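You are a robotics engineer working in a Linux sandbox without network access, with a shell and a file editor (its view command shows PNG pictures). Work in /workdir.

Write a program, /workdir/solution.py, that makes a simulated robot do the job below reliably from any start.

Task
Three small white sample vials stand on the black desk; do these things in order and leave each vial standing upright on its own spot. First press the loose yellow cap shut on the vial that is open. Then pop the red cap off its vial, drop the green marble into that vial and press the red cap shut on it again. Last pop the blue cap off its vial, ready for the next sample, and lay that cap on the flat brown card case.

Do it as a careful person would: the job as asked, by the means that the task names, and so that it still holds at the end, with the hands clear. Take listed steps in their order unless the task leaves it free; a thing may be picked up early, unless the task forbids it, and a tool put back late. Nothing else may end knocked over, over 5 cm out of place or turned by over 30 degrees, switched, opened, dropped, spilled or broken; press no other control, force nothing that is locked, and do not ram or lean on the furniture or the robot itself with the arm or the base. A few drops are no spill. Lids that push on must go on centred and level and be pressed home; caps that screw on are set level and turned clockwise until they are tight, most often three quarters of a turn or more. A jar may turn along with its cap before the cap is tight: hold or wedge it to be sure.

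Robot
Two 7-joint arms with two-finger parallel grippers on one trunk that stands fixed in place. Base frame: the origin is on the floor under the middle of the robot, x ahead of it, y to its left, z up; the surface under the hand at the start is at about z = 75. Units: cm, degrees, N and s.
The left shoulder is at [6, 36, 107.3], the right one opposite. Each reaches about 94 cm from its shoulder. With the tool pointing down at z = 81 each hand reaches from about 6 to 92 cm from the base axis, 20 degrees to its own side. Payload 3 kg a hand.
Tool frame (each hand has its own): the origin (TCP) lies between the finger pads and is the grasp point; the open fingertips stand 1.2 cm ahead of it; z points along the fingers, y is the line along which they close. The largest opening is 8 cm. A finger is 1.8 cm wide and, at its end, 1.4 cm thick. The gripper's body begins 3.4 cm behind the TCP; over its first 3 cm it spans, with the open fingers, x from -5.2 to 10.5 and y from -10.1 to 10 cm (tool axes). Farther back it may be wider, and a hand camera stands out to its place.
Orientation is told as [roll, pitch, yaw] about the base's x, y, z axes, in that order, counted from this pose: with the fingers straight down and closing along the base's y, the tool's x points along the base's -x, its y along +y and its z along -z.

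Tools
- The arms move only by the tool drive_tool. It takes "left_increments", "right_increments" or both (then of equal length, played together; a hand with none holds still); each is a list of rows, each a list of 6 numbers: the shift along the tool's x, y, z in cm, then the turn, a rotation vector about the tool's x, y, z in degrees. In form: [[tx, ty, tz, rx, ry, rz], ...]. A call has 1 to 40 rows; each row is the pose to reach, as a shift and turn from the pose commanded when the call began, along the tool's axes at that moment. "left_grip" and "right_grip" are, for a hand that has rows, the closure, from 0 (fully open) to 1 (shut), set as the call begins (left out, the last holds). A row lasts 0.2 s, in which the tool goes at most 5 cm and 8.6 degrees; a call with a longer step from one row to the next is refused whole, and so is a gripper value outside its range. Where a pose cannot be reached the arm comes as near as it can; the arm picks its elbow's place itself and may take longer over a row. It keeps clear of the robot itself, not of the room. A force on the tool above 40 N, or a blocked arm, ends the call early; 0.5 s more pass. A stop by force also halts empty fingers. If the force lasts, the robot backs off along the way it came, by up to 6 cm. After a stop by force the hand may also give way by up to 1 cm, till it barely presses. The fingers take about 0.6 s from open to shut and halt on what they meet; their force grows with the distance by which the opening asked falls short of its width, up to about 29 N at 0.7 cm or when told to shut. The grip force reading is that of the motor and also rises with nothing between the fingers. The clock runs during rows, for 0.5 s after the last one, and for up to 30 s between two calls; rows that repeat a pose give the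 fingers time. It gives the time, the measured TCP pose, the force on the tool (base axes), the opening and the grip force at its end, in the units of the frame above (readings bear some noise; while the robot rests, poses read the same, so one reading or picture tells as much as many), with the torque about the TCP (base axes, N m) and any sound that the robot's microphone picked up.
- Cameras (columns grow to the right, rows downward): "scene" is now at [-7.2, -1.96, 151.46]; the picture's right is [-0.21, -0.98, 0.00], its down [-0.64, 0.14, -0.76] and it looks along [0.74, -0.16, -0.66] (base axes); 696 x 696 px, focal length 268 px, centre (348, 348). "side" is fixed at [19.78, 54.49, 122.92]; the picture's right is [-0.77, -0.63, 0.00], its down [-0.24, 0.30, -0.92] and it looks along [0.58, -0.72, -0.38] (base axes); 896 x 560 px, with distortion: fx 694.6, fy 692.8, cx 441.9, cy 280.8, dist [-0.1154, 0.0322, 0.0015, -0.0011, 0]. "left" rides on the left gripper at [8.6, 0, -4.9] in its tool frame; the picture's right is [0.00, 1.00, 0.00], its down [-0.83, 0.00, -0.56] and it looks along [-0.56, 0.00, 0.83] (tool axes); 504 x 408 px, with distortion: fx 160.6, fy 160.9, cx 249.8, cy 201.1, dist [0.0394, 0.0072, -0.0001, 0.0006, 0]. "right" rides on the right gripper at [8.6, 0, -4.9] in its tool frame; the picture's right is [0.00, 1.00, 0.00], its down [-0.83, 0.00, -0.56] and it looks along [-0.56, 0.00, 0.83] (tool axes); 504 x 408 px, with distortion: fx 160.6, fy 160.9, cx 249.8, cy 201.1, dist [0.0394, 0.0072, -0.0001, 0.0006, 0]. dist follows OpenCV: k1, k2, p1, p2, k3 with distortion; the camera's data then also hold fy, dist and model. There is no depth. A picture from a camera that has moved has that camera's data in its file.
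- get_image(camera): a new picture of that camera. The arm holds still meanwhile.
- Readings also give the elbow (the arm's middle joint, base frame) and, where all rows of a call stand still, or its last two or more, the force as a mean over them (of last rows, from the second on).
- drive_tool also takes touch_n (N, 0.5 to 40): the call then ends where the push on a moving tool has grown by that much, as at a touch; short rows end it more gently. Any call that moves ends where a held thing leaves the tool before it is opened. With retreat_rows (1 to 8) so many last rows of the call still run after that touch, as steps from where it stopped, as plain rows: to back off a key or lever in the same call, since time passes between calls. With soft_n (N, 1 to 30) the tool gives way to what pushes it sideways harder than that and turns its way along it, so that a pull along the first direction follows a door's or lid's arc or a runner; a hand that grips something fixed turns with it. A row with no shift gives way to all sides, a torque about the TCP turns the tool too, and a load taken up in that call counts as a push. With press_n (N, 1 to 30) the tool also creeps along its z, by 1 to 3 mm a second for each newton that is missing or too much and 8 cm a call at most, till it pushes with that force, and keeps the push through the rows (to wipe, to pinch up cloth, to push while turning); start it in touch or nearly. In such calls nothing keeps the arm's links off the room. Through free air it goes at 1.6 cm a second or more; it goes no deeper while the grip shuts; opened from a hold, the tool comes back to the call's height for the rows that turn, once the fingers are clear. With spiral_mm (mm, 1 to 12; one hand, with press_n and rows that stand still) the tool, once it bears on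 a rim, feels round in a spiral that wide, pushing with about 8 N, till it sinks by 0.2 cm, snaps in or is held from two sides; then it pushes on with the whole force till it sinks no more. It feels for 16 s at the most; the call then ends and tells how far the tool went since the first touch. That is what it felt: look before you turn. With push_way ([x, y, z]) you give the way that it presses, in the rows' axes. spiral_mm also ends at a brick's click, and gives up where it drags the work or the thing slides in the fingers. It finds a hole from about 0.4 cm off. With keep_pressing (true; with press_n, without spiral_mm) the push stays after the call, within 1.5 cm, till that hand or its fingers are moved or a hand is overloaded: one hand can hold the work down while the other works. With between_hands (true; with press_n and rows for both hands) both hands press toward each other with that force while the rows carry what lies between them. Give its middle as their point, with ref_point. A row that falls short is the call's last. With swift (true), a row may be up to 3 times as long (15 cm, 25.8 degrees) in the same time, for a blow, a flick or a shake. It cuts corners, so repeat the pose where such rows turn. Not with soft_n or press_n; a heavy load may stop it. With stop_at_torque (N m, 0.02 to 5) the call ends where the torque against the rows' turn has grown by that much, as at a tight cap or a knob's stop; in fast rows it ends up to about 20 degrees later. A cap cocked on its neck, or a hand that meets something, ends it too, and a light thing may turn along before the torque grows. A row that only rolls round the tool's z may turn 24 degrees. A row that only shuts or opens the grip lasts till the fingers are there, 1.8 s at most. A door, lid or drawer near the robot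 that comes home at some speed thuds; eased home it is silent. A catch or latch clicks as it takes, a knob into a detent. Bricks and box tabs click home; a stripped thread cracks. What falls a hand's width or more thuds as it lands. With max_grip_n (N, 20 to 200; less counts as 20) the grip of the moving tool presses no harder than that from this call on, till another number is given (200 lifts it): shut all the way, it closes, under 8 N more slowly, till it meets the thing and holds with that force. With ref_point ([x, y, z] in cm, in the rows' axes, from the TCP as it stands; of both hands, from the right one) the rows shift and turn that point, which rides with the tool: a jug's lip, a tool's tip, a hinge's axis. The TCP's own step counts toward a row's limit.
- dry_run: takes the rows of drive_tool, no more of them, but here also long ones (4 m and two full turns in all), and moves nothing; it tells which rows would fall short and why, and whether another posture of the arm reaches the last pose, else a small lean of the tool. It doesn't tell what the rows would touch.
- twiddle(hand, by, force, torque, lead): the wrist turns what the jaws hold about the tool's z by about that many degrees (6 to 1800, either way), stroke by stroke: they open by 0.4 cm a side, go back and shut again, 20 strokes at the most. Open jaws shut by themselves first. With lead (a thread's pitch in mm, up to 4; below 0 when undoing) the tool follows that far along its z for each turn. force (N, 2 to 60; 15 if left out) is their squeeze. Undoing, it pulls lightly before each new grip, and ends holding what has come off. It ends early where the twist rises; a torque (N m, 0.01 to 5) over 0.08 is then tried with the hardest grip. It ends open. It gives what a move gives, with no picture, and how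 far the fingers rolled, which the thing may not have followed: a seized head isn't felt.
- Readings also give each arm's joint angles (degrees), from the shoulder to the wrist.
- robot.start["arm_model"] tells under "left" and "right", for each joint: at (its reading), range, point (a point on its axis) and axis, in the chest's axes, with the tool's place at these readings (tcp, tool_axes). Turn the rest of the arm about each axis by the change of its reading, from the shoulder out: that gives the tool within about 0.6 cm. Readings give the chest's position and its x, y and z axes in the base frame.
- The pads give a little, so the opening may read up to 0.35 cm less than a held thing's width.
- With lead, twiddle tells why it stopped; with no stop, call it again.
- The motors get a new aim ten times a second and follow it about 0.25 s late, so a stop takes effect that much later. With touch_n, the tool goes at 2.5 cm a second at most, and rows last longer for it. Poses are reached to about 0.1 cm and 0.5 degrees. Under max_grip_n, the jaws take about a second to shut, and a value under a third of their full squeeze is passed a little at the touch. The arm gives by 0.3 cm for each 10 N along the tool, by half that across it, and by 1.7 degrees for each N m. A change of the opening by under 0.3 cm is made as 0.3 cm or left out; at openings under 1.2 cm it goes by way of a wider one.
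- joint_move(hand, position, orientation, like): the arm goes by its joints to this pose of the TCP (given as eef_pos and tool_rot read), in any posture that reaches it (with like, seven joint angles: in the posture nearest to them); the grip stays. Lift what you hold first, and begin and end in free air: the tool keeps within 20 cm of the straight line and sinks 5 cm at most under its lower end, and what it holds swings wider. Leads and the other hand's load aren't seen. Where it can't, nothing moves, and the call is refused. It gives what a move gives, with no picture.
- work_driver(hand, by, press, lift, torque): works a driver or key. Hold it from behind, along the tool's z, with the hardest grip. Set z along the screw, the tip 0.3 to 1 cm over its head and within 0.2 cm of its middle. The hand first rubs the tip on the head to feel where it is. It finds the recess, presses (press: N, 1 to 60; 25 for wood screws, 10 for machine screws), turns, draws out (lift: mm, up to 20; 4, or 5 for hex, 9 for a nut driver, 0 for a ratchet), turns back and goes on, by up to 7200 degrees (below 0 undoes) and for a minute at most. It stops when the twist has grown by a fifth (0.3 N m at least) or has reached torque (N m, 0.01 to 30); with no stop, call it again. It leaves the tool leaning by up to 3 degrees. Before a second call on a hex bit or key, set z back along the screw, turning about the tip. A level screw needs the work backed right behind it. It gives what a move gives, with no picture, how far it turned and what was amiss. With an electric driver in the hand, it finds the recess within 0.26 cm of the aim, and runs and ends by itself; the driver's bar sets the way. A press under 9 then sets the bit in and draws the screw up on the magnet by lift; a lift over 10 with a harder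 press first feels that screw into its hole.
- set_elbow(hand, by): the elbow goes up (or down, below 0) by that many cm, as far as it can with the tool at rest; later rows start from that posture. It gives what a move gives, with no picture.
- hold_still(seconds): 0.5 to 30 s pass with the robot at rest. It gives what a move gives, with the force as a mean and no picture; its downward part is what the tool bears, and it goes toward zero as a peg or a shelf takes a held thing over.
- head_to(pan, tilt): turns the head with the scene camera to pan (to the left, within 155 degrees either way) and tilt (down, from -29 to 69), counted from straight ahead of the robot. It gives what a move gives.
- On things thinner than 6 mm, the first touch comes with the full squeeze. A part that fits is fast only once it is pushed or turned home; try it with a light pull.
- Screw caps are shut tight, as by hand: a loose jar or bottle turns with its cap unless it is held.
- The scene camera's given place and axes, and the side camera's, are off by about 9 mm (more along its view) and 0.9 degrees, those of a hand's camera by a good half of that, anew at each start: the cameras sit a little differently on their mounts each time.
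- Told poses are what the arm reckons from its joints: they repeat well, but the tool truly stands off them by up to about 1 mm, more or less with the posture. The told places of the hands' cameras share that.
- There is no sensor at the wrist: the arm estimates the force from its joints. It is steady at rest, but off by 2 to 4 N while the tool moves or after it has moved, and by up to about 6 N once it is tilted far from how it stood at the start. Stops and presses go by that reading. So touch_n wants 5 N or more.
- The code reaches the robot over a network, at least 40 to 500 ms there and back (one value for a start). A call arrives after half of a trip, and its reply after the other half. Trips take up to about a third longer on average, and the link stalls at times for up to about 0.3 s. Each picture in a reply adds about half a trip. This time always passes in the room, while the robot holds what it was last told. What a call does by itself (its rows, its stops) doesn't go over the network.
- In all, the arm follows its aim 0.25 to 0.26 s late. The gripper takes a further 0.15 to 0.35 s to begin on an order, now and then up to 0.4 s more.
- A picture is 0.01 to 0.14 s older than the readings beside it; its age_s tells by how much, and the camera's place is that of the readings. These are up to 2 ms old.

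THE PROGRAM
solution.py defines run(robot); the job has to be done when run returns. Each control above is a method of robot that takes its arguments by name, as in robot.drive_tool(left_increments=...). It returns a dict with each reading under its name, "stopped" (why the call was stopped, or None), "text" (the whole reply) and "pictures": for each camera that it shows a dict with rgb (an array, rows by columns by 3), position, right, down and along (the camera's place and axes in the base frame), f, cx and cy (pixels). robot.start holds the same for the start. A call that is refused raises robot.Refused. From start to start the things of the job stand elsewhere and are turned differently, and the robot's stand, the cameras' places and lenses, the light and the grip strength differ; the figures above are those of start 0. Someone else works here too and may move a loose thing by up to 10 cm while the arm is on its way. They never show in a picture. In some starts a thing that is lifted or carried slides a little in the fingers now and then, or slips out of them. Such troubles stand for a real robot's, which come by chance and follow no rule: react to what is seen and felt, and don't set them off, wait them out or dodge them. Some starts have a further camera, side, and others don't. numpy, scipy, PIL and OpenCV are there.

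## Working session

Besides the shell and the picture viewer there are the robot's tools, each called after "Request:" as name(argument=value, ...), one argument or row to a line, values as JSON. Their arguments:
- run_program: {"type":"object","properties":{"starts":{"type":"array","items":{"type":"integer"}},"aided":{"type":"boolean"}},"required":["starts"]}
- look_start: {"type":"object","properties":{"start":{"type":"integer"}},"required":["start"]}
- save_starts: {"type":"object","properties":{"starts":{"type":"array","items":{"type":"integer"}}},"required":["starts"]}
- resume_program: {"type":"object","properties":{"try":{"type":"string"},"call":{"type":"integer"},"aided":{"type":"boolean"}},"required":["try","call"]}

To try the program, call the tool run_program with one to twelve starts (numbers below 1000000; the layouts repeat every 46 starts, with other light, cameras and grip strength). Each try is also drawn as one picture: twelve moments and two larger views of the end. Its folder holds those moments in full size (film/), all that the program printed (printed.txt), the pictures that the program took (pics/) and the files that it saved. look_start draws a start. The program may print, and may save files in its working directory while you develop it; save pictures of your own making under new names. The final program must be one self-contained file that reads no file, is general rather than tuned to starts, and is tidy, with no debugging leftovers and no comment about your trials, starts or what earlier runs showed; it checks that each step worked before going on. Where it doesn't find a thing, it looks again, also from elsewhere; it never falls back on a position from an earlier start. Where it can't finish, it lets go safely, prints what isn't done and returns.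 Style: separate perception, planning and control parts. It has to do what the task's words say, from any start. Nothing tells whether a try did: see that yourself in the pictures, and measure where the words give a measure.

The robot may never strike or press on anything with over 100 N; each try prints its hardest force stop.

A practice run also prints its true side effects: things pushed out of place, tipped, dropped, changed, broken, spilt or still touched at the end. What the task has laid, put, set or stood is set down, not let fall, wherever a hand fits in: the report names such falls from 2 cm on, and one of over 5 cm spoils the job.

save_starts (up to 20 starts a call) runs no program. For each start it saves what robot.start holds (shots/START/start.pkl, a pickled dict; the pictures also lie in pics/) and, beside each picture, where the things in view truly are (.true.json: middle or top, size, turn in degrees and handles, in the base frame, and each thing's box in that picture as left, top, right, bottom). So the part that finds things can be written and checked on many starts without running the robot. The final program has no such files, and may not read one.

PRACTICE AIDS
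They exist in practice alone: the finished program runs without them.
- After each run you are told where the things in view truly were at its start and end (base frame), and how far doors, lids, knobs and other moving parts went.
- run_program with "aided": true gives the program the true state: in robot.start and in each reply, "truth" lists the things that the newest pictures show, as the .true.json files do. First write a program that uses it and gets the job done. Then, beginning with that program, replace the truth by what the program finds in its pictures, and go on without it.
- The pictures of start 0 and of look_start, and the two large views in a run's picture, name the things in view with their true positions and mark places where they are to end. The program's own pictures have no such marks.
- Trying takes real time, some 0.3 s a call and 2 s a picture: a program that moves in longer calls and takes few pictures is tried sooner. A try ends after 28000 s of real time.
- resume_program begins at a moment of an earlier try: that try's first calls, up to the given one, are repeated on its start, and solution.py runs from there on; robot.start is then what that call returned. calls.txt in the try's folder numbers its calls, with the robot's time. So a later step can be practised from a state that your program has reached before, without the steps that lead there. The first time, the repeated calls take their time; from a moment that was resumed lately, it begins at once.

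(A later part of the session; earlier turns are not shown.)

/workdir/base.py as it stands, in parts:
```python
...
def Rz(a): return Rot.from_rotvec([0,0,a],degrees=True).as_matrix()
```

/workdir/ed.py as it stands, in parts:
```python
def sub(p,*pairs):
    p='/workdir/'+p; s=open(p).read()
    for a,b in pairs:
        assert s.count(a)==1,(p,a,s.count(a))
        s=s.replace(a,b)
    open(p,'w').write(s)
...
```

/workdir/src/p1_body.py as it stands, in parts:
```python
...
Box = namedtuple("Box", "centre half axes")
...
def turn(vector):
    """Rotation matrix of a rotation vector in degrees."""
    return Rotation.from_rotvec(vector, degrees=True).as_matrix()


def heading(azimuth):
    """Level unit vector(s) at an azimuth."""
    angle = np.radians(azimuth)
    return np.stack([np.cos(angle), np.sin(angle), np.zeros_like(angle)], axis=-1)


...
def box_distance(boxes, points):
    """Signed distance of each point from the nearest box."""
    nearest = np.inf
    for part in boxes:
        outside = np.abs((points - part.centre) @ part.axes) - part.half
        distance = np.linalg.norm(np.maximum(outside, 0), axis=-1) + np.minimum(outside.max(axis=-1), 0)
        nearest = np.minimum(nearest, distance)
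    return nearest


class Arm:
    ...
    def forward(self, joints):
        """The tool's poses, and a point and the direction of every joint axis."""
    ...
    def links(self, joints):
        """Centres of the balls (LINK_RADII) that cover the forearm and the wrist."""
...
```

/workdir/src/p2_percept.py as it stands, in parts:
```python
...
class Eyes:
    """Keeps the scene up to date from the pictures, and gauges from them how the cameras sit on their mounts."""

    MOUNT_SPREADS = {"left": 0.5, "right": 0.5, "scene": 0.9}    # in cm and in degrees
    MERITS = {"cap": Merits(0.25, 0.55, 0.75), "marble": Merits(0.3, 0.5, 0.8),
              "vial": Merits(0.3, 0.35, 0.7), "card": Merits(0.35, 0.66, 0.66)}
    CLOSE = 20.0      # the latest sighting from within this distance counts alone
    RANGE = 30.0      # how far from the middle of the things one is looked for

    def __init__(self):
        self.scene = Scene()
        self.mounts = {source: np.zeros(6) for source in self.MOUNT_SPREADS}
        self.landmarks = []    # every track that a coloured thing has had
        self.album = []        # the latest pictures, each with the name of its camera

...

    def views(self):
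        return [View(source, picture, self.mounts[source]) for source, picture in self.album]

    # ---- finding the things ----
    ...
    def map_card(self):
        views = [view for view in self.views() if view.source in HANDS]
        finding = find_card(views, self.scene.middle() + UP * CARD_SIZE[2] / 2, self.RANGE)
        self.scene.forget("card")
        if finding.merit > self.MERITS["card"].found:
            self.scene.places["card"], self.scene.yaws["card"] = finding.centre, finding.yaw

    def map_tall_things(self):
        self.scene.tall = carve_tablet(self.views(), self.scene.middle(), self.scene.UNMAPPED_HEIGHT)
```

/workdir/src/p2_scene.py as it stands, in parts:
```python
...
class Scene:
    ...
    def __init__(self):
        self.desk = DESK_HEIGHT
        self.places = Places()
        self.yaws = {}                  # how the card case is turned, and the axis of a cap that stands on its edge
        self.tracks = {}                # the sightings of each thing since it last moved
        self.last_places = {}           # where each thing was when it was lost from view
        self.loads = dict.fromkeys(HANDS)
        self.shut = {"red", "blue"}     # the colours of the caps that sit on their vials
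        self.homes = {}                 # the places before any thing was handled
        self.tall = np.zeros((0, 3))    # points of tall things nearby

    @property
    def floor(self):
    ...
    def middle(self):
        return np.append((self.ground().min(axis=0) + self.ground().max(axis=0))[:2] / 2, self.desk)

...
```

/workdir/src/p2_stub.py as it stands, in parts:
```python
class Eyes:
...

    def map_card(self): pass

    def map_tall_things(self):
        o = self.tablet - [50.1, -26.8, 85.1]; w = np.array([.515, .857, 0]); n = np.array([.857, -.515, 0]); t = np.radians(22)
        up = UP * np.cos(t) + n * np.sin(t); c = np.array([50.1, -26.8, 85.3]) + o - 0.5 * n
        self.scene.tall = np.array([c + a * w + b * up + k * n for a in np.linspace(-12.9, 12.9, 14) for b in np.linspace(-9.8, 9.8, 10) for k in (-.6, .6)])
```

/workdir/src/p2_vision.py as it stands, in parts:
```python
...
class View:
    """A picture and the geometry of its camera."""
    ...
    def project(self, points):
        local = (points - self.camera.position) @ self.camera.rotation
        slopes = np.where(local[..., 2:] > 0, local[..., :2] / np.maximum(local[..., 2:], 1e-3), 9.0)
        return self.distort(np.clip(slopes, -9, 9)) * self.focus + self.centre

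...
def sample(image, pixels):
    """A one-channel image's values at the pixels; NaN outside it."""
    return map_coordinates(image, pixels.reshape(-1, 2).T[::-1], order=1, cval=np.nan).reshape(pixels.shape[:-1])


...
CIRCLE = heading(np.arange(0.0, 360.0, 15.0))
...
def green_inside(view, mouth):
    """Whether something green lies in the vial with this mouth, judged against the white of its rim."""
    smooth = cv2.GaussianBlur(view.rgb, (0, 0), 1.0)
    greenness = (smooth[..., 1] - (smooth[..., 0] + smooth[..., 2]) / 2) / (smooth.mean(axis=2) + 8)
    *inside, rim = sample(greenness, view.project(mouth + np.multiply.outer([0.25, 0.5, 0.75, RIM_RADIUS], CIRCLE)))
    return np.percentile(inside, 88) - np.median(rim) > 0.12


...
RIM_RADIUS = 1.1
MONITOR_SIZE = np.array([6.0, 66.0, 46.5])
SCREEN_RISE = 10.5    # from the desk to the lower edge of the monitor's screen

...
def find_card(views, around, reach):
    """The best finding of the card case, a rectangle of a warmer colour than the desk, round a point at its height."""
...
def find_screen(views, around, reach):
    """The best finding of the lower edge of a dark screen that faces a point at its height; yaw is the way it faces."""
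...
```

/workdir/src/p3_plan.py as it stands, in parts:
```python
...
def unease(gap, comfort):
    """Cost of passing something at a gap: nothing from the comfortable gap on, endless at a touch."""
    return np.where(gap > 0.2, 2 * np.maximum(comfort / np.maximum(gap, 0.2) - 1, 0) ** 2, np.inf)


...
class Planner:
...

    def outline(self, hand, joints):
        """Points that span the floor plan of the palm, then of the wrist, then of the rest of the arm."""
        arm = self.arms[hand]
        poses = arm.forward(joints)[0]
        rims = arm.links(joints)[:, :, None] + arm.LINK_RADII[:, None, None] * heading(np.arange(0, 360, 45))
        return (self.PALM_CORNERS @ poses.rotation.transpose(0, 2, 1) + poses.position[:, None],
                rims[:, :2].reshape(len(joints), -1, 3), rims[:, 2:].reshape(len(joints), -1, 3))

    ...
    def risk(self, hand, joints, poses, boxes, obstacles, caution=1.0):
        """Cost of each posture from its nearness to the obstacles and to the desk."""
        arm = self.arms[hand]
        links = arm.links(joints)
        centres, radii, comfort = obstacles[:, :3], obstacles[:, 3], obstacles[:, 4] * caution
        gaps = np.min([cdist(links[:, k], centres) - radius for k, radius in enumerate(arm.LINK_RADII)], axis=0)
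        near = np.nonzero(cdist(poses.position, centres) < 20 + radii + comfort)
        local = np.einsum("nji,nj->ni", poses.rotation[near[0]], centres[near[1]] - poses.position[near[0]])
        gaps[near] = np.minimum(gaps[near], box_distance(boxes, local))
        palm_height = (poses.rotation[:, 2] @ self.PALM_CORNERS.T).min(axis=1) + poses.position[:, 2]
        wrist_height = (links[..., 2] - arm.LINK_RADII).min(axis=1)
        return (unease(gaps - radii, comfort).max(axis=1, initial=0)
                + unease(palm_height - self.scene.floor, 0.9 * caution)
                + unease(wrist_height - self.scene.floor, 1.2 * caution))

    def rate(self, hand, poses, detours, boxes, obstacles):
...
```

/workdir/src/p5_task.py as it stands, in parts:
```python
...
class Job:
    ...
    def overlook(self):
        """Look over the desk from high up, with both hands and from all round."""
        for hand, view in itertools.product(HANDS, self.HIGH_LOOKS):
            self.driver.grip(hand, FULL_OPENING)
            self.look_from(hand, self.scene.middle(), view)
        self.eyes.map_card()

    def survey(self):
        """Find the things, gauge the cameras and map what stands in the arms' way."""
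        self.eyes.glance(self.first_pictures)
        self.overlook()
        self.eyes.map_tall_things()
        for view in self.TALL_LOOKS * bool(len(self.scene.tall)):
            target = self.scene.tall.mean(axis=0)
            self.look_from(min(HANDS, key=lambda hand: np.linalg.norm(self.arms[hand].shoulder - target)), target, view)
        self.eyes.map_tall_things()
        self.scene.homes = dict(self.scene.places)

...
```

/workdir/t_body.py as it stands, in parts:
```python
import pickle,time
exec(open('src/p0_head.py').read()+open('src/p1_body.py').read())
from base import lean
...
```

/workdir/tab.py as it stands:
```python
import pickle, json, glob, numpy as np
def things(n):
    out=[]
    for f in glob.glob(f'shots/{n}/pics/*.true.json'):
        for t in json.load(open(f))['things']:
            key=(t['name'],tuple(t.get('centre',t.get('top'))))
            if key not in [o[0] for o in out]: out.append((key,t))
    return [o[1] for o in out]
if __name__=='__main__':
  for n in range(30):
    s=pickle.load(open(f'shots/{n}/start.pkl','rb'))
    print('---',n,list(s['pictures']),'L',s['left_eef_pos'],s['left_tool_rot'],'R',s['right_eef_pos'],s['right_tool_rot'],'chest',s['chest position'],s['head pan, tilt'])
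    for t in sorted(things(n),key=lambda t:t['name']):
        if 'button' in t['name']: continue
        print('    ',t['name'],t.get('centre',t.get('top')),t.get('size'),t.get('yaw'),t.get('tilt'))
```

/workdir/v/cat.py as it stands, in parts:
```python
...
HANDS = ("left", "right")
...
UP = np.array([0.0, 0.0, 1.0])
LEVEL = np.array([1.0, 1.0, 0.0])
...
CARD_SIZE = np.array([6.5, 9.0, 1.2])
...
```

```bash
cd /workdir && grep -n "def env" -A16 srch.py && cat src/trace.py src/faults.py && cat ed.py
```

```text
51:def env(off):
52-    o=np.array([*off,0]); w=np.array([.515,.857,0]); n=np.array([.857,-.515,0]); u=np.array([.7071,.7071,0]); v=np.array([.7071,-.7071,0]); z=np.array([0,0,1.])
53-    t=np.radians(22); up=z*np.cos(t)+n*np.sin(t)
54-    tab=[(np.array([50.1,-26.8,85.3])+o-0.5*n,np.array([13.4,1.6,10.3]),np.column_stack([w,np.cross(up,w),up])),(np.array([50.1,-26.8,79])+o,np.array([8,7,4]),np.column_stack([w,-n,z]))]
55-    big=tab+[(np.array([89.4,40,81.7])+o,np.array([10,11.5,6.8]),np.column_stack([u,-v,z])),(np.array([88.7,-21.6,103])+o,np.array([33,2,19]),Rz(43))]
56-    desk=[(50*u+(41.2+30)*v+o+z*73,np.array([70,30,2]),np.column_stack([u,-v,z])),(u*(80+25)+20*v+o+z*73,np.array([25,30,2]),np.column_stack([u,-v,z]))]
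57-    return big,desk
58-if __name__=='__main__':
59-  cands=[(az,al,top) for az in range(-180,180,10) for top in(0,1) for al in (0,10,20,28,35,42,50,58,65,72,80)]
60-  Rs=np.array([lean(*c) for c in cands]); al=np.radians([c[1] for c in cands]); az=np.radians([c[0] for c in cands]); D=np.c_[np.cos(az),np.sin(az),0*az]
61-  for off in ((0,0),(3.5,-3.5),(-3.5,-10.6),(-3.5,3.5),(-7.1,0)):
62-    o=np.array([*off,0]); V={'red':np.array([75,9.9,75])+o,'blue':np.array([67.5,1.8,75])+o,'yel':np.array([66.5,-8.5,75])+o}
63-    big,desk=env(off)
64-    for name in('red','blue'):
65-        others=[(V[k]+[0,0,2.45],np.array([1.2,1.2,2.45]),np.eye(3)) for k in V if k!=name]
66-        opts={}
67-        for h,sg in(('left',-1),('right',1)):


# DEV trace
import pickle as _pickle, inspect as _inspect, time as _time
class _Spy:
    def __init__(s, r):
        s.r = r; s.start = r.start; s.Refused = r.Refused; s.f = open('trace.txt', 'w'); s.n = 0; s.looks = 0; s.truth = None; s.true = {}; s.errs = {}
        if type(r).__name__ != 'Mock': _pickle.dump(dict(r.start), open('start.pkl', 'wb'))
    def __getattr__(s, name):
        def call(**k):
            s.n += 1
            where = '/'.join(f.function for f in _inspect.stack()[1:11][::-1] if f.function not in ('<lambda>', 'attempt', 'achieve', 'run', 'drive', '<genexpr>', '<listcomp>', 'perform', 'hop', 'carry_to_vial', 'order', 'photograph'))
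            try: r = getattr(s.r, name)(**k)
            except s.Refused as e: print(s.n, where, 'REFUSED', e, file=s.f, flush=True); raise
            if name == 'get_image':
                print(s.n, where, 'image', s.looks, k['camera'], file=s.f, flush=True); s.image = r; s.where = where; return r
            hs = [h for h in HANDS if h + '_increments' in k or k.get('hand') == h]
            if name == 'drive_tool' and len(hs) == 1: k['like'] = 0
            extra = [l for l in r['text'].split('\n') if l and not l.startswith(('t:', 'left_', 'right_', 'chest', 'head pan', 'stops so far')) and 'joints allow' not in l]
            print(s.n, r['t'], where, *[(h[0], r[h + '_eef_pos'], r[h + '_ft_force'], r[h + '_width'], r[h + '_grip_force']) for h in hs],
                  *([np.round(np.array(r[hs[0] + '_joint angles']) - k['like']).astype(int)] if 'like' in k else []), *extra, file=s.f, flush=True)
            for l in extra:
                if not l.startswith('heard: pop') and not l.startswith('heard: snap'): print('call', s.n, where, l[:130])
            s.last = r
            return r
        return call
def _named(spy, job, truth):
    from scipy.optimize import linear_sum_assignment
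    got = {}; sc = job.scene; ref = {**sc.last_places, **sc.places, **{l.name: job.load_place(h) for h, l in sc.loads.items() if l}}
    for kind, word in (('vial', 'sample vial'), ('cap', 'sample vial lid')):
        L = [np.array(t['centre']) for t in truth if t['name'] == word]; N = [f'{c} {kind}' for c in COLOURS]
        if L:
            C = np.array([[np.linalg.norm(ref[n] - l) ** .5 if n in ref else 3 for n in N] for l in L])
            for i, j in zip(*linear_sum_assignment(C)): got[N[j]] = L[i]
    for t in truth:
        if t['name'] in ('marble', 'card case'): got[t['name'].split()[0]] = np.array(t['centre'])
    return got
def run(robot):
    t = _time.process_time(); spy = _Spy(robot); PLANS.clear(); job = Job(spy); look = job.look
    def spied(hand):
        sc = job.scene; load = sc.loads[hand]; before = dict(sc.places); mapped = bool(sc.homes)
        seen = look(hand); r = spy.image
        if 'rgb' in r['pictures'][hand]:
            got = _named(spy, job, r['truth']) if 'truth' in r else {}
            _pickle.dump(dict(hand=hand, pose=tuple(job.driver.pose(hand)), width=job.driver.width(hand), load=load and tuple(load), picture=r['pictures'][hand], truth=r.get('truth', []),
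                              got=got, shut=set(sc.shut), mapped=mapped, where=spy.where, est=dict(sc.places), yaws=dict(sc.yaws), seen=seen, before=before), open(f'look{spy.looks:03d}.pkl', 'wb'))
            notes = [f'{n} moved to {sc.places[n].round(1)}' for n in seen if mapped and n in before and np.linalg.norm(before[n] - sc.places[n]) > 1]
            notes += [f'{n} off {(sc.places[n] - got[n]).round(1)}' for n in seen if mapped and n in got and np.linalg.norm(got[n] - sc.places[n]) > (1 if n == 'card' else .6)]
            notes += [f'{n} on edge {sc.yaws[n]}' for n in seen if n in sc.yaws and n != 'card']
            if load and np.linalg.norm(sc.loads[hand].centre - load.centre) > .25: notes.append(f'{load.name} slid {(sc.loads[hand].centre - load.centre).round(2)}')
            print('   ', *[f"{n} {sc.places[n].round(2)}" for n in sorted(seen)], *([f'load {sc.loads[hand].centre.round(2)}'] if load else []), file=spy.f, flush=True)
            if notes: print('look', spy.looks, '; '.join(notes))
        spy.looks += 1
        return seen
    job.look = spied; job.run()
    print('; '.join(PLANS)); print('calls', spy.n, 'robot time', spy.last['t'], 'cpu %.0f' % (_time.process_time() - t))
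def _describe(st):
    return f"{st.hand[0]}({azimuth_of(ahead_of(st.pose.rotation)):.0f},{lean_of(st.pose.rotation):.0f})"
PLANS = []
def _wrap(name):
    f = getattr(Planner, name)
    def g(self, *a, **k):
        r = f(self, *a, **k)
        if name == 'ferry': PLANS.append('h%.0f' % (np.median([s.pose.position[2] for s in r]) - 76.5) if r else 'NOFERRY')
        else: PLANS.append(name + ' ' + ' '.join(_describe(x) for x in ([r] if isinstance(r, Stance) else r) if isinstance(x, Stance)))
        return r
    setattr(Planner, name, g)
for _n in ('pick', 'put', 'pop', 'ferry'): _wrap(_n)


# DEV faults of my own, to exercise the recovery paths
_FAULTS = {50.49: ['press yellow'], 52.1: ['drop marble'], 58.81: ['drop red cap 2', 'belief card'], 60.77: ['belief yellow cap', 'belief marble', 'belief blue cap'],
           47.04: ['belief red vial', 'belief yellow vial'], 63.73: ['drop yellow cap'], 55.21: ['late blue cap', 'press red'], 52.9: ['drop red cap', 'drop marble'],
           61.01: ['late marble'], 65.15: ['late red cap 2'], 53.17: ['weak red']}
_plain_run = run
def run(robot):
    todo = set(_FAULTS.get(round(robot.start['left_eef_pos'][0], 2), [])); count = {}; print('faults', todo)
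    def take(key):
        if key in todo: todo.remove(key); print('FAULT', key); return True
    def lose(job, hand):
        job.driver.grip(hand, 4.4); job.driver.grip(hand, 0.0); raise Setback('lost on purpose')
    glide, carry, approach, pop = Driver.glide, Job.carry, Job.approach, Driver.pull_until_pop
    def move_belief(job, name):
        sc = job.scene
        for d in sorted(heading(np.arange(0, 360, 30.0)) * 6, key=lambda d: -d[0] * .3 + d[1] * .7 + 9 * (name == 'card') * d[0]):
            if all(np.linalg.norm((sc.places[name] + d - p) * LEVEL) > (7 if 'card' in (n, name) else 4) for n, p in sc.places.items() if n != name): break
        yaw = sc.yaws.get(name); sc.expect(name, sc.places[name] + d); print('   believed at', sc.places[name].round(1))
        if yaw is not None: sc.yaws[name] = yaw
        if name.split()[0] in sc.shut: sc.expect(name.split()[0] + ' vial', sc.places[name] - 2.45 * UP)
    def carry2(job, hand, target, plan, gap):
        name = job.loads[hand].name; count[name] = count.get(name, 0) + 1; key = name + (' 2' if count[name] == 2 else '' if count[name] == 1 else ' x')
        if target and take('belief ' + target): move_belief(job, target)
        if take('drop ' + key):
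            def half(drv, stances): Driver.glide = glide; glide(drv, stances[:len(stances) // 2]); lose(job, hand)
            Driver.glide = half
        if take('late ' + key):
            def near(drv, stances): Driver.glide = glide; glide(drv, stances); lose(job, hand)
            Driver.glide = near
        carry(job, hand, target, plan, gap)
        if target and 'cap' in name and 'vial' in target and take('press ' + target.split()[0]):
            job.driver.move(hand, shifted(job.driver.aims[hand], 0.5 * ahead_of(job.driver.aims[hand].rotation)))
    Job.carry = carry2
    pick, popplan = Planner.pick, Planner.pop
    class _J: pass
    def pick2(pl, name, goals, level):
        j = _J(); j.scene = pl.scene
        if take('belief ' + name): move_belief(j, name)
        return pick(pl, name, goals, level)
    def pop2(pl, colour):
        j = _J(); j.scene = pl.scene
        if take(f'belief {colour} cap'): move_belief(j, colour + ' cap')
        return popplan(pl, colour)
    def pull2(drv, holder, puller):
        if take('weak red'): drv.sounds.clear(); return drv.strain({holder: -0.02, puller: 0.005}, 'pop', play=1.0)
        return pop(drv, holder, puller)
    Planner.pick, Planner.pop, Driver.pull_until_pop = pick2, pop2, pull2
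    _plain_run(robot)
def sub(p,*pairs):
    p='/workdir/'+p; s=open(p).read()
    for a,b in pairs:
        assert s.count(a)==1,(p,a,s.count(a))
        s=s.replace(a,b)
    open(p,'w').write(s)
def span(p,a,b,new):
    p='/workdir/'+p; s=open(p).read(); i=s.index(a); j=s.index(b,i) if b else len(s)
    open(p,'w').write(s[:i]+new+s[j:])
```

```bash
cd /workdir && python - <<'E'
import pickle,numpy as np
rows,cards=pickle.load(open('v/gi.pkl','rb'))
for k in (4,5):
    neg=sorted([x for x in rows if not x[3] and np.isfinite(x[k])],key=lambda x:-x[k]); pos=np.array([x[k] for x in rows if x[3]])
    print(len(neg),[(x[0],x[1],x[2],round(float(x[k]),2)) for x in neg[:8]]); print(len(pos),np.isnan(pos).sum(),np.nanpercentile(pos,[0,5,10,20,30,50,70,90]).round(2))
# first look after the drop
seen=set()
for x in rows:
    if x[3] and x[0] not in seen: seen.add(x[0]); print(x[0],x[1],round(float(x[4]),2),round(float(x[5]),2),end=' | ')
E
```

```text
898 [('018_start4', 14, 'yellow', 0.33), ('015_start12', 45, 'blue', 0.06), ('014_start17', 2, 'yellow', 0.05), ('015_start13', 7, 'yellow', 0.05), ('013_start8', 12, 'yellow', 0.05), ('014_start18', 90, 'blue', 0.05), ('014_start18', 85, 'blue', 0.05), ('015_start22', 6, 'yellow', 0.05)]
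199 7 [-0.08  0.03  0.03  0.04  0.05  0.11  0.31  0.38]
898 [('018_start1', 2, 'yellow', 0.03), ('015_start22', 3, 'yellow', 0.03), ('018_start8', 10, 'yellow', 0.03), ('013_start8', 10, 'yellow', 0.03), ('013_start6', 3, 'yellow', 0.03), ('014_start15', 5, 'yellow', 0.03), ('018_start6', 3, 'yellow', 0.02), ('018_start6', 6, 'yellow', 0.02)]
199 7 [-0.22  0.    0.01  0.01  0.02  0.08  0.3   0.37]
013_start6 29 0.4 0.4 | 013_start7 29 0.03 0.02 | 013_start8 29 0.42 0.41 | 013_start9 29 0.25 0.24 | 014_start10 29 0.36 0.35 | 014_start11 29 0.3 0.26 | 014_start13 32 0.34 0.33 | 014_start14 33 0.37 0.36 | 014_start15 29 0.11 0.09 | 014_start16 29 0.39 0.37 | 014_start17 29 0.35 0.35 | 014_start18 29 0.32 0.31 | 014_start19 29 0.39 0.37 | 014_start21 29 0.38 0.37 | 015_start12 29 0.39 0.38 | 015_start18 29 0.28 0.27 | 015_start20 29 0.36 0.35 | 015_start22 29 0.3 0.28 | 015_start23 29 0.38 0.35 | 015_start24 29 0.14 0.12 | 015_start25 33 0.09 0.08 | 015_start26 29 0.26 0.23 | 015_start27 33 0.14 0.09 | 015_start28 29 0.31 0.28 | 015_start29 29 0.51 0.51 | 017_start0 29 0.48 0.47 | 017_start11 29 0.26 0.21 | 017_start13 29 0.33 0.31 | 017_start17 29 0.05 0.01 | 017_start25 29 0.07 0.05 | 017_start27 29 0.05 0.01 | 017_start3 29 0.41 0.41 | 017_start5 29 0.3 0.29 | 018_start1 29 0.38 0.37 | 018_start10 29 0.39 0.38 | 018_start12 32 0.44 0.42 | 018_start14 33 0.37 0.35 | 018_start15 29 0.11 0.07 | 018_start16 29 0.42 0.39 | 018_start2 33 0.28 0.27 | 018_start4 29 0.34 0.33 | 018_start6 36 0.45 0.43 | 018_start8 41 0.35 0.34 | 018_start9 33 0.18 0.17 | 
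```

```bash
cd /workdir && python - <<'E'
from ed import *
sub('src/p2_vision.py',
('''    greenness = (smooth[..., 1] - (smooth[..., 0] + smooth[..., 2]) / 2) / (smooth.mean(axis=2) + 8)
    *inside, rim = sample(greenness, view.project(mouth + np.multiply.outer([0.25, 0.5, 0.75, RIM_RADIUS], CIRCLE)))
    return np.percentile(inside, 88) - np.median(rim) > 0.12
''','''    rings, leads = view.project(mouth + np.multiply.outer([0.25, 0.5, 0.75, RIM_RADIUS], CIRCLE)), []
    for rival in (smooth[..., 0], smooth[..., 2]):
        *inside, rim = sample((smooth[..., 1] - rival) / (smooth.mean(axis=2) + 8), rings)
        leads.append(inside - np.median(rim))
    return np.percentile(np.min(leads, axis=0), 88) > 0.08
'''),
('''MONITOR_SIZE = np.array([6.0, 66.0, 46.5])
''','''MONITOR_SIZE = np.array([6.0, 66.0, 46.5])    # depth, width and height over the desk
'''))
sub('src/p1_body.py',
('''    nearest = np.inf
    for part in boxes:
        outside''','''    nearest = np.full(points.shape[:-1], np.inf)
    for part in boxes:
        outside'''))
sub('src/p2_scene.py',
('''        self.tall = np.zeros((0, 3))    # points of tall things nearby
''','''        self.tall = np.zeros((0, 3))    # points of tall things nearby
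        self.furniture = []             # boxes round large things
'''))
sub('src/p2_percept.py',
('''    def views(self):
        return [View(source, picture, self.mounts[source]) for source, picture in self.album]
''','''    def views(self, sources=tuple(MOUNT_SPREADS)):
        return [View(source, picture, self.mounts[source]) for source, picture in self.album if source in sources]
'''),
('''        views = [view for view in self.views() if view.source in HANDS]
        finding = find_card(views, self.scene.middle() + UP * CARD_SIZE[2] / 2, self.RANGE)
''','''        finding = find_card(self.views(HANDS), self.scene.middle() + UP * CARD_SIZE[2] / 2, self.RANGE)
'''),
('''    def map_tall_things(self):
''','''    def map_monitor(self):
        finding = find_screen(self.views(HANDS), self.scene.middle() + UP * SCREEN_RISE, 1.3 * self.RANGE)
        if finding.merit > self.SCREEN_MERIT:
            axes, half = turn([0, 0, finding.yaw]), MONITOR_SIZE / 2
            centre = finding.centre + axes @ [-half[0], 0.0, half[2] - SCREEN_RISE]
            self.scene.furniture = [Box(centre, half + [0.0, 2.0, 0.0], axes)]

    def map_tall_things(self):
'''),
('''    CLOSE = 20.0 ''','''    SCREEN_MERIT = 0.58
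    CLOSE = 20.0 '''))
sub('src/p2_stub.py',
('''    def map_card(self): pass
''','''    def map_card(self): pass

    def map_monitor(self):
        o = self.tablet - [50.1, -26.8, 85.1]; A = turn([0, 0, 133])
        self.scene.furniture = [Box(np.array([88.7, -21.6, 75 + 23.25]) + o * LEVEL + A @ [-.3, 0, 0], np.array([3, 35, 23.25]), A)]
'''))
sub('src/p3_plan.py',
('''        """Cost of each posture from its nearness to the obstacles and to the desk."""''',
 '''        """Cost of each posture from its nearness to the obstacles, to the furniture and to the desk."""'''),
('''        palm_height = (poses.rotation[:, 2] @ self.PALM_CORNERS.T).min(axis=1) + poses.position[:, 2]
        wrist_height = (links[..., 2] - arm.LINK_RADII).min(axis=1)
        return (unease(gaps - radii, comfort).max(axis=1, initial=0)
                + unease(palm_height - self.scene.floor, 0.9 * caution)
                + unease(wrist_height - self.scene.floor, 1.2 * caution))
''','''        palm = self.palm_corners(poses)
        room = np.hstack([box_distance(self.scene.furniture, palm),
                          box_distance(self.scene.furniture, links) - arm.LINK_RADII])
        return (unease(gaps - radii, comfort).max(axis=1, initial=0) + unease(room.min(axis=1), 1.8 * caution)
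                + unease(palm[..., 2].min(axis=1) - self.scene.floor, 0.9 * caution)
                + unease((links[..., 2] - arm.LINK_RADII).min(axis=1) - self.scene.floor, 1.2 * caution))
'''),
('''    def outline(self, hand, joints):
        """Points that span the floor plan of the palm, then of the wrist, then of the rest of the arm."""
        arm = self.arms[hand]
        poses = arm.forward(joints)[0]
        rims = arm.links(joints)[:, :, None] + arm.LINK_RADII[:, None, None] * heading(np.arange(0, 360, 45))
        return (self.PALM_CORNERS @ poses.rotation.transpose(0, 2, 1) + poses.position[:, None],
''','''    def palm_corners(self, poses):
        return self.PALM_CORNERS @ poses.rotation.transpose(0, 2, 1) + poses.position[:, None]

    def outline(self, hand, joints):
        """Points that span the floor plan of the palm, then of the wrist, then of the rest of the arm."""
        arm = self.arms[hand]
        rims = arm.links(joints)[:, :, None] + arm.LINK_RADII[:, None, None] * heading(np.arange(0, 360, 45))
        return (self.palm_corners(arm.forward(joints)[0]),
'''))
sub('src/p5_task.py',
('''        self.overlook()
        self.eyes.map_tall_things()
''','''        self.overlook()
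        self.eyes.map_monitor()
        self.eyes.map_tall_things()
'''))
sub('srch.py',("np.array([33,2,19]),Rz(43))","np.array([33,2.7,19]),Rz(43))"))
E
time ./mocks.sh 0 1 2 3 4 5 6 7 8 9 10 11 12 13 14 15 16 17 18 19 20 21 22 23 24 25 27 28 29 2>&1 | cut -c1-420
```

```text
Still running in the background as job /tmp/bash_jobs.1000/583985e534cf (pid 7278).
```

```bash
cd /workdir; cat /tmp/bash_jobs.1000/583985e534cf/rc 2>/dev/null; cat /tmp/bash_jobs.1000/583985e534cf/stdout | cut -c1-420; cat /tmp/bash_jobs.1000/583985e534cf/stderr; ps aux | grep mock.py | head; grep -c -- '---' /tmp/m1 /tmp/m2
```

```text
0
1 --- 0 marble [89.2 16.4 75.8] card [86.1 -0.8 75.6]
1 pick r(-44,24); put r(-78,24); h7; pop l(-80,58) r(85,64); put r(94,42); h6; pick l(29,48); put l(57,44); h7; pick l(40,24); put l(57,24); h7; pop l(-45,58) r(120,64); put r(42,51); put r(42,51); h10
1 calls 247 robot time 331.2 cpu 40
1     {'tablet': (2.5, 'r', 'open_vial/set_down/go', np.float64(302.3)), 'helmet': (1.8, 'l', 'open_vial', np.float64(150.6)), 'monitor': (1.9, 'r', 'open_vial/set_down/go', np.float64(161.3))} []
1 --- 2 marble [80.5 13.9 75.8] card [83.6  5.2 75.6]
1 pick r(-46,24); put r(-79,24); h7; pop l(-90,58) r(75,64); put r(33,44); h6; pick l(49,33); put l(54,33); h7; pick l(-18,24); put l(-6,24); h7; pop l(-45,58) r(120,64); put r(-3,39); put r(-3,39); h6
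1 calls 248 robot time 343.6 cpu 41
1     {'tablet': (3.1, 'r', 'open_vial/set_down/go', np.float64(160.0)), 'helmet': (0.8, 'l', 'open_vial', np.float64(132.9)), 'monitor': (2.2, 'r', 'open_vial', np.float64(294.2))} []
1 --- 4 marble [81.   7.7 75.8] card [78.3 -5.9 75.6]
1 pick r(-38,33); put r(-83,33); h7; pop l(-80,58) r(85,64); put r(-96,33); h6; pick l(-3,24); put l(-8,24); h7; pick r(-96,33); put r(-25,33); h7; pop l(-45,58) r(120,64); put r(26,51); put r(26,51); h13
1 calls 258 robot time 364.7 cpu 47
1     {'tablet': (2.5, 'r', 'close_vial', np.float64(85.6)), 'helmet': (1.8, 'l', 'open_vial', np.float64(150.7)), 'monitor': (2.2, 'r', 'open_vial/set_down/go', np.float64(328.6))} []
1 --- 6 marble [85.2 19.7 75.8] card [80.1  0.5 75.6]
1 pick r(-44,24); put r(-78,24); h7; pop l(-100,58) r(75,64); put r(-19,33); h6; pick l(30,46); put l(45,42); h7; pick l(-20,33); put l(-3,33); h7; pop l(-45,58) r(120,64); put r(23,51); put r(23,51); h13
1 calls 265 robot time 383.7 cpu 45
1     {'tablet': (1.4, 'r', 'drop_marble/park/go', np.float64(207.3)), 'helmet': (0.5, 'l', 'open_vial', np.float64(150.2)), 'monitor': (2.2, 'r', 'open_vial/set_down/go', np.float64(344.0))} []
1 --- 8 marble [84.9 15.8 75.8] card [ 67.5 -19.5  75.6]
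1 pick r(-106,24); put r(-127,24); h7; pop l(-95,58) r(75,64); put r(33,44); h6; pick l(28,46); put l(42,46); h7; pick r(36,42); put r(45,42); h7; pop l(-45,58) r(120,64); put r(-100,42); put r(-100,42); h6
1 calls 242 robot time 330.7 cpu 48
1     {'tablet': (1.0, 'r', 'open_vial/set_down/go', np.float64(303.4)), 'helmet': (1.0, 'l', 'open_vial', np.float64(126.2)), 'monitor': (2.2, 'r', 'open_vial', np.float64(288.2))} []
1 --- 10 marble [89.4  9.1 75.8] card [80.8  6.  75.6]
1 pick l(-98,39); put l(-114,39); h7; pop l(-85,58) r(85,64); put r(111,39); h6; pick l(-9,39); put l(35,39); h7; pick l(138,12); put l(119,12); h6; pop l(-45,58) r(120,64); put r(47,51); put r(47,51); h8
1 calls 257 robot time 342.8 cpu 42
1     {'tablet': (3.0, 'r', 'open_vial/set_down/go', np.float64(309.4)), 'helmet': (1.1, 'l', 'open_vial', np.float64(135.7)), 'monitor': (2.1, 'r', 'open_vial/go', np.float64(260.9))} []
1 --- 12 marble [91.4 11.3 75.8] card [77.8 10.6 75.6]
1 pick r(-46,24); put r(-79,24); h7; pop l(-70,58) r(90,64); put r(39,42); h6; pick l(-16,44); put l(-6,33); h7; pick r(-15,12); put r(-9,12); h6; pop l(-45,58) r(120,64); put r(63,44); put r(63,44); h8
1 calls 255 robot time 353.8 cpu 40
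1     {'tablet': (3.4, 'r', 'close_vial', np.float64(83.6)), 'helmet': (1.7, 'l', 'drop_marble', np.float64(203.7)), 'monitor': (2.2, 'r', 'open_vial/set_down/go', np.float64(320.0))} []
1 --- 14 marble [83.1 -3.2 75.8] card [79.2  5.1 75.6]
1 pick r(-100,33); put r(-121,33); h7; pop l(-85,58) r(80,64); put r(35,44); h6; pick r(-7,33); put r(-14,33); h7; pick r(-19,24); put r(-14,24); h7; pop l(-45,58) r(120,64); put r(71,42); put r(71,42); h8
1 calls 242 robot time 321.2 cpu 41
1     {'tablet': (3.2, 'r', 'open_vial/set_down/go', np.float64(160.9)), 'helmet': (1.1, 'l', 'open_vial', np.float64(131.3)), 'monitor': (2.2, 'r', 'open_vial/set_down/go', np.float64(291.0))} []
1 --- 16 marble [79.3  6.1 75.8] card [82.5 -3.2 75.6]
1 pick r(-44,24); put r(-78,24); h7; pop l(-90,58) r(75,64); put r(95,42); h6; pick r(72,33); put r(64,39); h5; pick r(107,33); put r(88,33); h5; pop l(-45,58) r(120,64); put r(-19,51); put r(-19,51); h6
1 calls 236 robot time 318.7 cpu 43
1     {'tablet': (2.4, 'r', 'open_vial/set_down', np.float64(306.0)), 'helmet': (0.8, 'l', 'open_vial', np.float64(132.1)), 'monitor': (2.2, 'r', 'open_vial', np.float64(269.4))} []
1 --- 18 marble [91.1  9.1 75.8] card [78.8 -7.7 75.6]
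1 pick r(146,12); put r(173,12); h6; pop l(-85,58) r(85,64); put r(58,44); h6; pick l(-18,44); put l(-6,33); h7; pick r(58,42); put r(63,42); h7; pop l(-45,58) r(120,64); put r(-45,51); put r(-45,51); h6
1 calls 246 robot time 341.5 cpu 43
1     {'tablet': (3.2, 'r', 'close_vial', np.float64(97.2)), 'helmet': (1.1, 'l', 'open_vial', np.float64(126.2)), 'monitor': (2.2, 'r', 'open_vial', np.float64(293.5))} []
1 --- 20 marble [67.7  1.5 75.8] card [87.3  7.4 75.6]
1 pick l(-102,33); put l(-118,33); h7; pop l(-85,58) r(85,64); put r(87,51); h6; pick r(133,33); put r(115,33); h5; pick r(99,24); put r(115,24); h7; pop l(-45,58) r(120,64); put r(14,46); put r(14,46); NOFERRY
1 calls 231 robot time 295.8 cpu 37
1     {'tablet': (0.5, 'r', 'open_vial/set_down', np.float64(284.5)), 'helmet': (1.1, 'l', 'open_vial', np.float64(135.2)), 'monitor': (2.2, 'r', 'open_vial/set_down/go', np.float64(266.1))} []
1 --- 22 marble [90.2 12.9 75.8] card [80.7  1.3 75.6]
1 pick l(-102,33); put l(-118,33); h7; pop l(-85,58) r(85,64); put r(87,46); h6; pick l(-6,39); put l(-5,24); h7; pick r(99,24); put r(115,24); h7; pop l(-45,58) r(120,64); put r(-27,51); put r(-27,51); h6
1 calls 250 robot time 346.7 cpu 41
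1     {'tablet': (4.7, 'r', 'open_vial', np.float64(255.0)), 'helmet': (1.1, 'l', 'open_vial', np.float64(132.5)), 'monitor': (2.2, 'r', 'open_vial', np.float64(295.9))} []
1 --- 24 marble [78.3  5.1 75.8] card [88.8 10.7 75.6]
1 pick r(-46,24); put r(-79,24); h7; pop l(-90,58) r(75,64); put r(33,44); h6; pick l(31,12); put l(42,12); h6; pick l(-18,24); put l(-6,24); h7; pop l(-45,58) r(120,64); put r(-79,39); h6; pick l(-16,12); put l(-14,24); h2
1 calls 276 robot time 374.7 cpu 45
1     {'tablet': (3.1, 'r', 'open_vial/set_down/go', np.float64(159.7)), 'helmet': (0.8, 'l', 'open_vial', np.float64(132.5)), 'monitor': (2.2, 'r', 'open_vial', np.float64(292.6))} []
1 --- 27 marble [74.5 20.1 75.8] card [82.   3.3 75.6]
1 pick l(-98,39); put l(-114,39); h7; pop l(-55,58) r(100,64); put r(111,39); h6; pick l(-139,-12); put l(-145,-12); h2; pick l(54,12); put l(59,12); h6; pop l(-45,58) r(120,64); put r(45,51); put r(45,51); h8
1 calls 253 robot time 333.8 cpu 41
1     {'tablet': (2.9, 'r', 'open_vial/set_down/go', np.float64(304.7)), 'helmet': (7.1, 'l', 'open_vial', np.float64(138.6)), 'monitor': (1.9, 'r', 'open_vial/set_down/go', np.float64(301.8))} []
1 --- 29 marble [83.3 -5.2 75.8] card [ 71.5 -16.3  75.6]
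1 pick r(-116,12); put r(-90,12); h6; pop l(-90,58) r(75,64); put r(33,44); h8; pick r(40,46); put r(52,46); h7; pick l(29,42); put l(45,42); h7; pop l(-45,58) r(120,64); put r(-86,44); put r(-86,44); h6
1 calls 245 robot time 334.0 cpu 44
1     {'tablet': (2.1, 'r', 'open_vial/set_down/go', np.float64(307.3)), 'helmet': (0.8, 'l', 'open_vial', np.float64(127.7)), 'monitor': (2.2, 'r', 'open_vial', np.float64(291.3))} []
1 --- 1 marble [70.8  0.9 75.8] card [77.6 -4.3 75.6]
1 pick r(-46,24); put r(-79,24); h7; pop l(-90,58) r(75,64); put r(-92,39); h6; pick r(132,33); put r(63,39); h5; pick r(148,12); put r(123,12); h4; pop l(-45,58) r(120,64); put r(24,48); put r(24,48); h13
1 calls 246 robot time 344.0 cpu 49
1     {'tablet': (2.4, 'r', 'inspect/go', np.float64(328.2)), 'helmet': (0.8, 'l', 'open_vial', np.float64(130.1)), 'monitor': (2.2, 'r', 'open_vial/set_down/go', np.float64(308.7))} []
1 --- 3 marble [89.8  6.8 75.8] card [78.9  0.3 75.6]
1 pick r(-46,24); put r(-79,24); h7; pop l(-85,58) r(85,64); put r(-68,42); h6; pick l(-16,44); put l(-6,33); h7; pick r(-32,33); put r(-21,33); h7; pop l(-45,58) r(120,64); put r(56,51); put r(56,51); h6
1 calls 255 robot time 362.8 cpu 44
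1     {'tablet': (3.2, 'r', 'open_vial/set_down/go', np.float64(334.9)), 'helmet': (1.1, 'l', 'open_vial', np.float64(133.1)), 'monitor': (2.1, 'r', 'open_vial/set_down/go', np.float64(334.9))} []
1 --- 5 marble [83.4 15.3 75.8] card [ 81.5 -11.   75.6]
1 pick r(-98,33); put r(-119,33); h7; pop l(-85,58) r(85,64); put r(55,44); h6; pick l(39,46); put l(40,46); h7; pick r(67,33); put r(83,33); h7; pop l(-45,58) r(120,64); put r(-36,51); put r(-36,51); h6
1 calls 245 robot time 335.3 cpu 44
1     {'tablet': (4.3, 'r', 'open_vial', np.float64(268.0)), 'helmet': (1.1, 'l', 'open_vial', np.float64(130.1)), 'monitor': (2.2, 'r', 'open_vial', np.float64(287.6))} []
1 --- 7 marble [71.5 -3.3 75.8] card [87.5  9.1 75.6]
1 pick r(-44,24); put r(-78,24); h7; pop l(-90,58) r(75,64); put r(40,44); h6; pick l(95,0); put l(117,0); h2; pick l(42,39); put l(57,39); h7; pop l(-45,58) r(120,64); put r(17,46); put r(17,46); NOFERRY
1 calls 248 robot time 324.3 cpu 38
1     {'tablet': (3.1, 'r', 'open_vial/set_down/go', np.float64(159.6)), 'helmet': (0.8, 'l', 'open_vial', np.float64(131.7)), 'monitor': (2.2, 'r', 'open_vial/set_down/go', np.float64(292.5))} []
1 --- 9 marble [77.6 18.7 75.8] card [81.9  6.5 75.6]
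1 pick l(-102,33); put l(-118,33); h7; pop l(-80,58) r(85,64); put r(34,44); h6; pick l(52,44); put l(55,44); h7; pick r(121,12); put r(127,12); h6; pop l(-45,58) r(120,64); put r(-13,48); put r(-13,48); h6
1 calls 249 robot time 345.5 cpu 42
1     {'tablet': (3.3, 'r', 'open_vial/set_down/go', np.float64(162.9)), 'helmet': (1.8, 'l', 'open_vial', np.float64(153.8)), 'monitor': (2.2, 'r', 'open_vial', np.float64(295.4))} []
1 --- 11 marble [75.8  7.6 75.8] card [77.5 -8.2 75.6]
1 pick r(-110,24); put r(-119,24); h7; pop l(-100,58) r(75,64); put r(-96,33); h6; pick l(68,12); put l(52,12); h6; pick r(-108,24); put r(-25,24); h7; pop l(-45,58) r(120,64); put r(12,48); put r(12,48); h13
1 calls 259 robot time 365.4 cpu 47
1     {'tablet': (2.0, 'r', 'open_vial/set_down/go', np.float64(331.1)), 'helmet': (0.5, 'l', 'open_vial', np.float64(145.6)), 'monitor': (2.2, 'r', 'open_vial/set_down/go', np.float64(327.6))} []
1 --- 13 marble [88.  -0.9 75.8] card [75.9 -2.8 75.6]
1 pick r(-46,24); put r(-79,24); h7; pop l(-85,58) r(85,64); put r(152,33); h6; pick r(17,42); put r(24,33); h7; pick r(164,33); put r(99,33); h5; pop l(-45,58) r(120,64); put r(28,46); put r(28,46); h10
1 calls 240 robot time 330.1 cpu 46
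1     {'tablet': (2.2, 'r', 'open_vial/set_down/go', np.float64(300.4)), 'helmet': (1.1, 'l', 'open_vial', np.float64(125.5)), 'monitor': (1.6, 'r', 'open_vial/set_down/go', np.float64(158.4))} []
1 --- 15 marble [68.4 -4.9 75.8] card [80.5 11.8 75.6]
1 pick r(-46,24); put r(-79,24); h7; pop l(-80,58) r(85,64); put r(6,39); h8; pick l(-171,12); put l(-114,12); h6; pick r(6,33); put r(21,33); h7; pop l(-45,58) r(120,64); put r(63,42); put r(63,42); h8
1 calls 254 robot time 349.8 cpu 42
1     {'tablet': (1.6, 'r', 'drop_marble/park/go', np.float64(175.3)), 'helmet': (1.8, 'l', 'open_vial', np.float64(147.9)), 'monitor': (2.2, 'r', 'open_vial/set_down/go', np.float64(318.9))} []
1 --- 17 marble [69.4 -2.7 75.8] card [77.5  0.9 75.6]
1 pick r(-46,24); put r(-79,24); h7; pop l(-90,58) r(75,64); put r(-7,44); h10; pick r(-158,0); put r(-141,-12); h6; pick r(5,24); put r(24,24); h7; pop l(-45,58) r(120,64); put r(57,51); put r(57,51); h6
1 calls 244 robot time 334.2 cpu 45
1     {'tablet': (2.6, 'r', 'open_vial/set_down/go', np.float64(156.8)), 'helmet': (0.8, 'l', 'open_vial', np.float64(128.9)), 'monitor': (2.2, 'r', 'open_vial', np.float64(301.8))} []
1 --- 19 marble [79.2 -9.  75.8] card [91.4 10.3 75.6]
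1 pick r(-46,24); put r(-79,24); h7; pop l(-85,58) r(85,64); put r(58,44); h6; pick r(-34,42); put r(-9,42); h7; pick r(70,33); put r(87,33); h7; pop l(-45,58) r(120,64); put r(106,42); h6; pick l(49,24); put l(13,42); h5
1 calls 257 robot time 336.2 cpu 44
1     {'tablet': (3.4, 'r', 'close_vial', np.float64(85.7)), 'helmet': (1.1, 'l', 'open_vial', np.float64(130.5)), 'monitor': (1.6, 'r', 'open_vial/set_down/go', np.float64(280.6))} []
1 --- 21 marble [79.1 17.6 75.8] card [83.1 -2.2 75.6]
1 pick r(-46,24); put r(-79,24); h7; pop l(-95,58) r(75,64); put r(40,39); h6; pick l(40,46); put l(30,46); h7; pick l(50,24); put l(66,24); h7; pop l(-45,58) r(120,64); put r(-18,51); put r(-18,51); h6
1 calls 245 robot time 337.9 cpu 41
1     {'tablet': (3.4, 'r', 'close_vial', np.float64(88.4)), 'helmet': (1.0, 'l', 'open_vial', np.float64(133.5)), 'monitor': (2.1, 'r', 'survey/park/go', 0)} []
1 --- 23 marble [82.2 10.  75.8] card [82.6 -6.1 75.6]
1 pick r(-38,33); put r(-83,33); h7; pop l(-80,58) r(85,64); put r(-83,33); h6; pick l(35,24); put l(40,24); h7; pick r(1,12); put r(20,12); h6; pop l(-45,58) r(120,64); put r(-21,48); put r(-21,48); h6
1 calls 261 robot time 379.3 cpu 43
1     {'tablet': (2.5, 'r', 'close_vial', np.float64(88.7)), 'helmet': (1.8, 'l', 'open_vial', np.float64(153.8)), 'monitor': (2.2, 'r', 'open_vial', np.float64(329.6))} []
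1 --- 25 marble [66.8 -6.1 75.8] card [ 80.6 -14.   75.6]
1 pick r(-100,33); put r(-122,33); h7; pop l(-90,58) r(75,64); put r(35,44); h6; pick r(32,-12); put r(25,0); h3; pick r(41,39); put r(46,39); h7; pop l(-45,58) r(120,64); put r(4,51); put r(4,51); h13
1 calls 248 robot time 336.8 cpu 46
1     {'tablet': (2.5, 'r', 'open_vial/set_down/go', np.float64(295.1)), 'helmet': (0.8, 'l', 'open_vial', np.float64(127.8)), 'monitor': (2.2, 'r', 'open_vial/set_down/go', np.float64(295.1))} []
1 --- 28 marble [88.7 12.7 75.8] card [86.   1.  75.6]
1 pick r(-48,24); put r(-81,24); h7; pop l(-90,58) r(75,64); put r(90,33); h6; pick l(-4,39); put l(-4,39); h7; pick r(18,24); put r(24,24); h7; pop l(-45,58) r(120,64); put r(55,51); put r(55,51); h10
1 calls 256 robot time 353.6 cpu 38
1     {'tablet': (2.6, 'r', 'drop_marble/park/go', np.float64(175.0)), 'helmet': (0.8, 'l', 'open_vial', np.float64(133.3)), 'monitor': (2.2, 'r', 'open_vial/set_down/go', np.float64(321.8))} []

real	10m55.065s
user	20m30.831s
sys	0m20.978s
agent     7442  0.0  0.0   4320  2644 ?        S    17:39   0:00 grep mock.py
/tmp/m1:15
/tmp/m2:14
```

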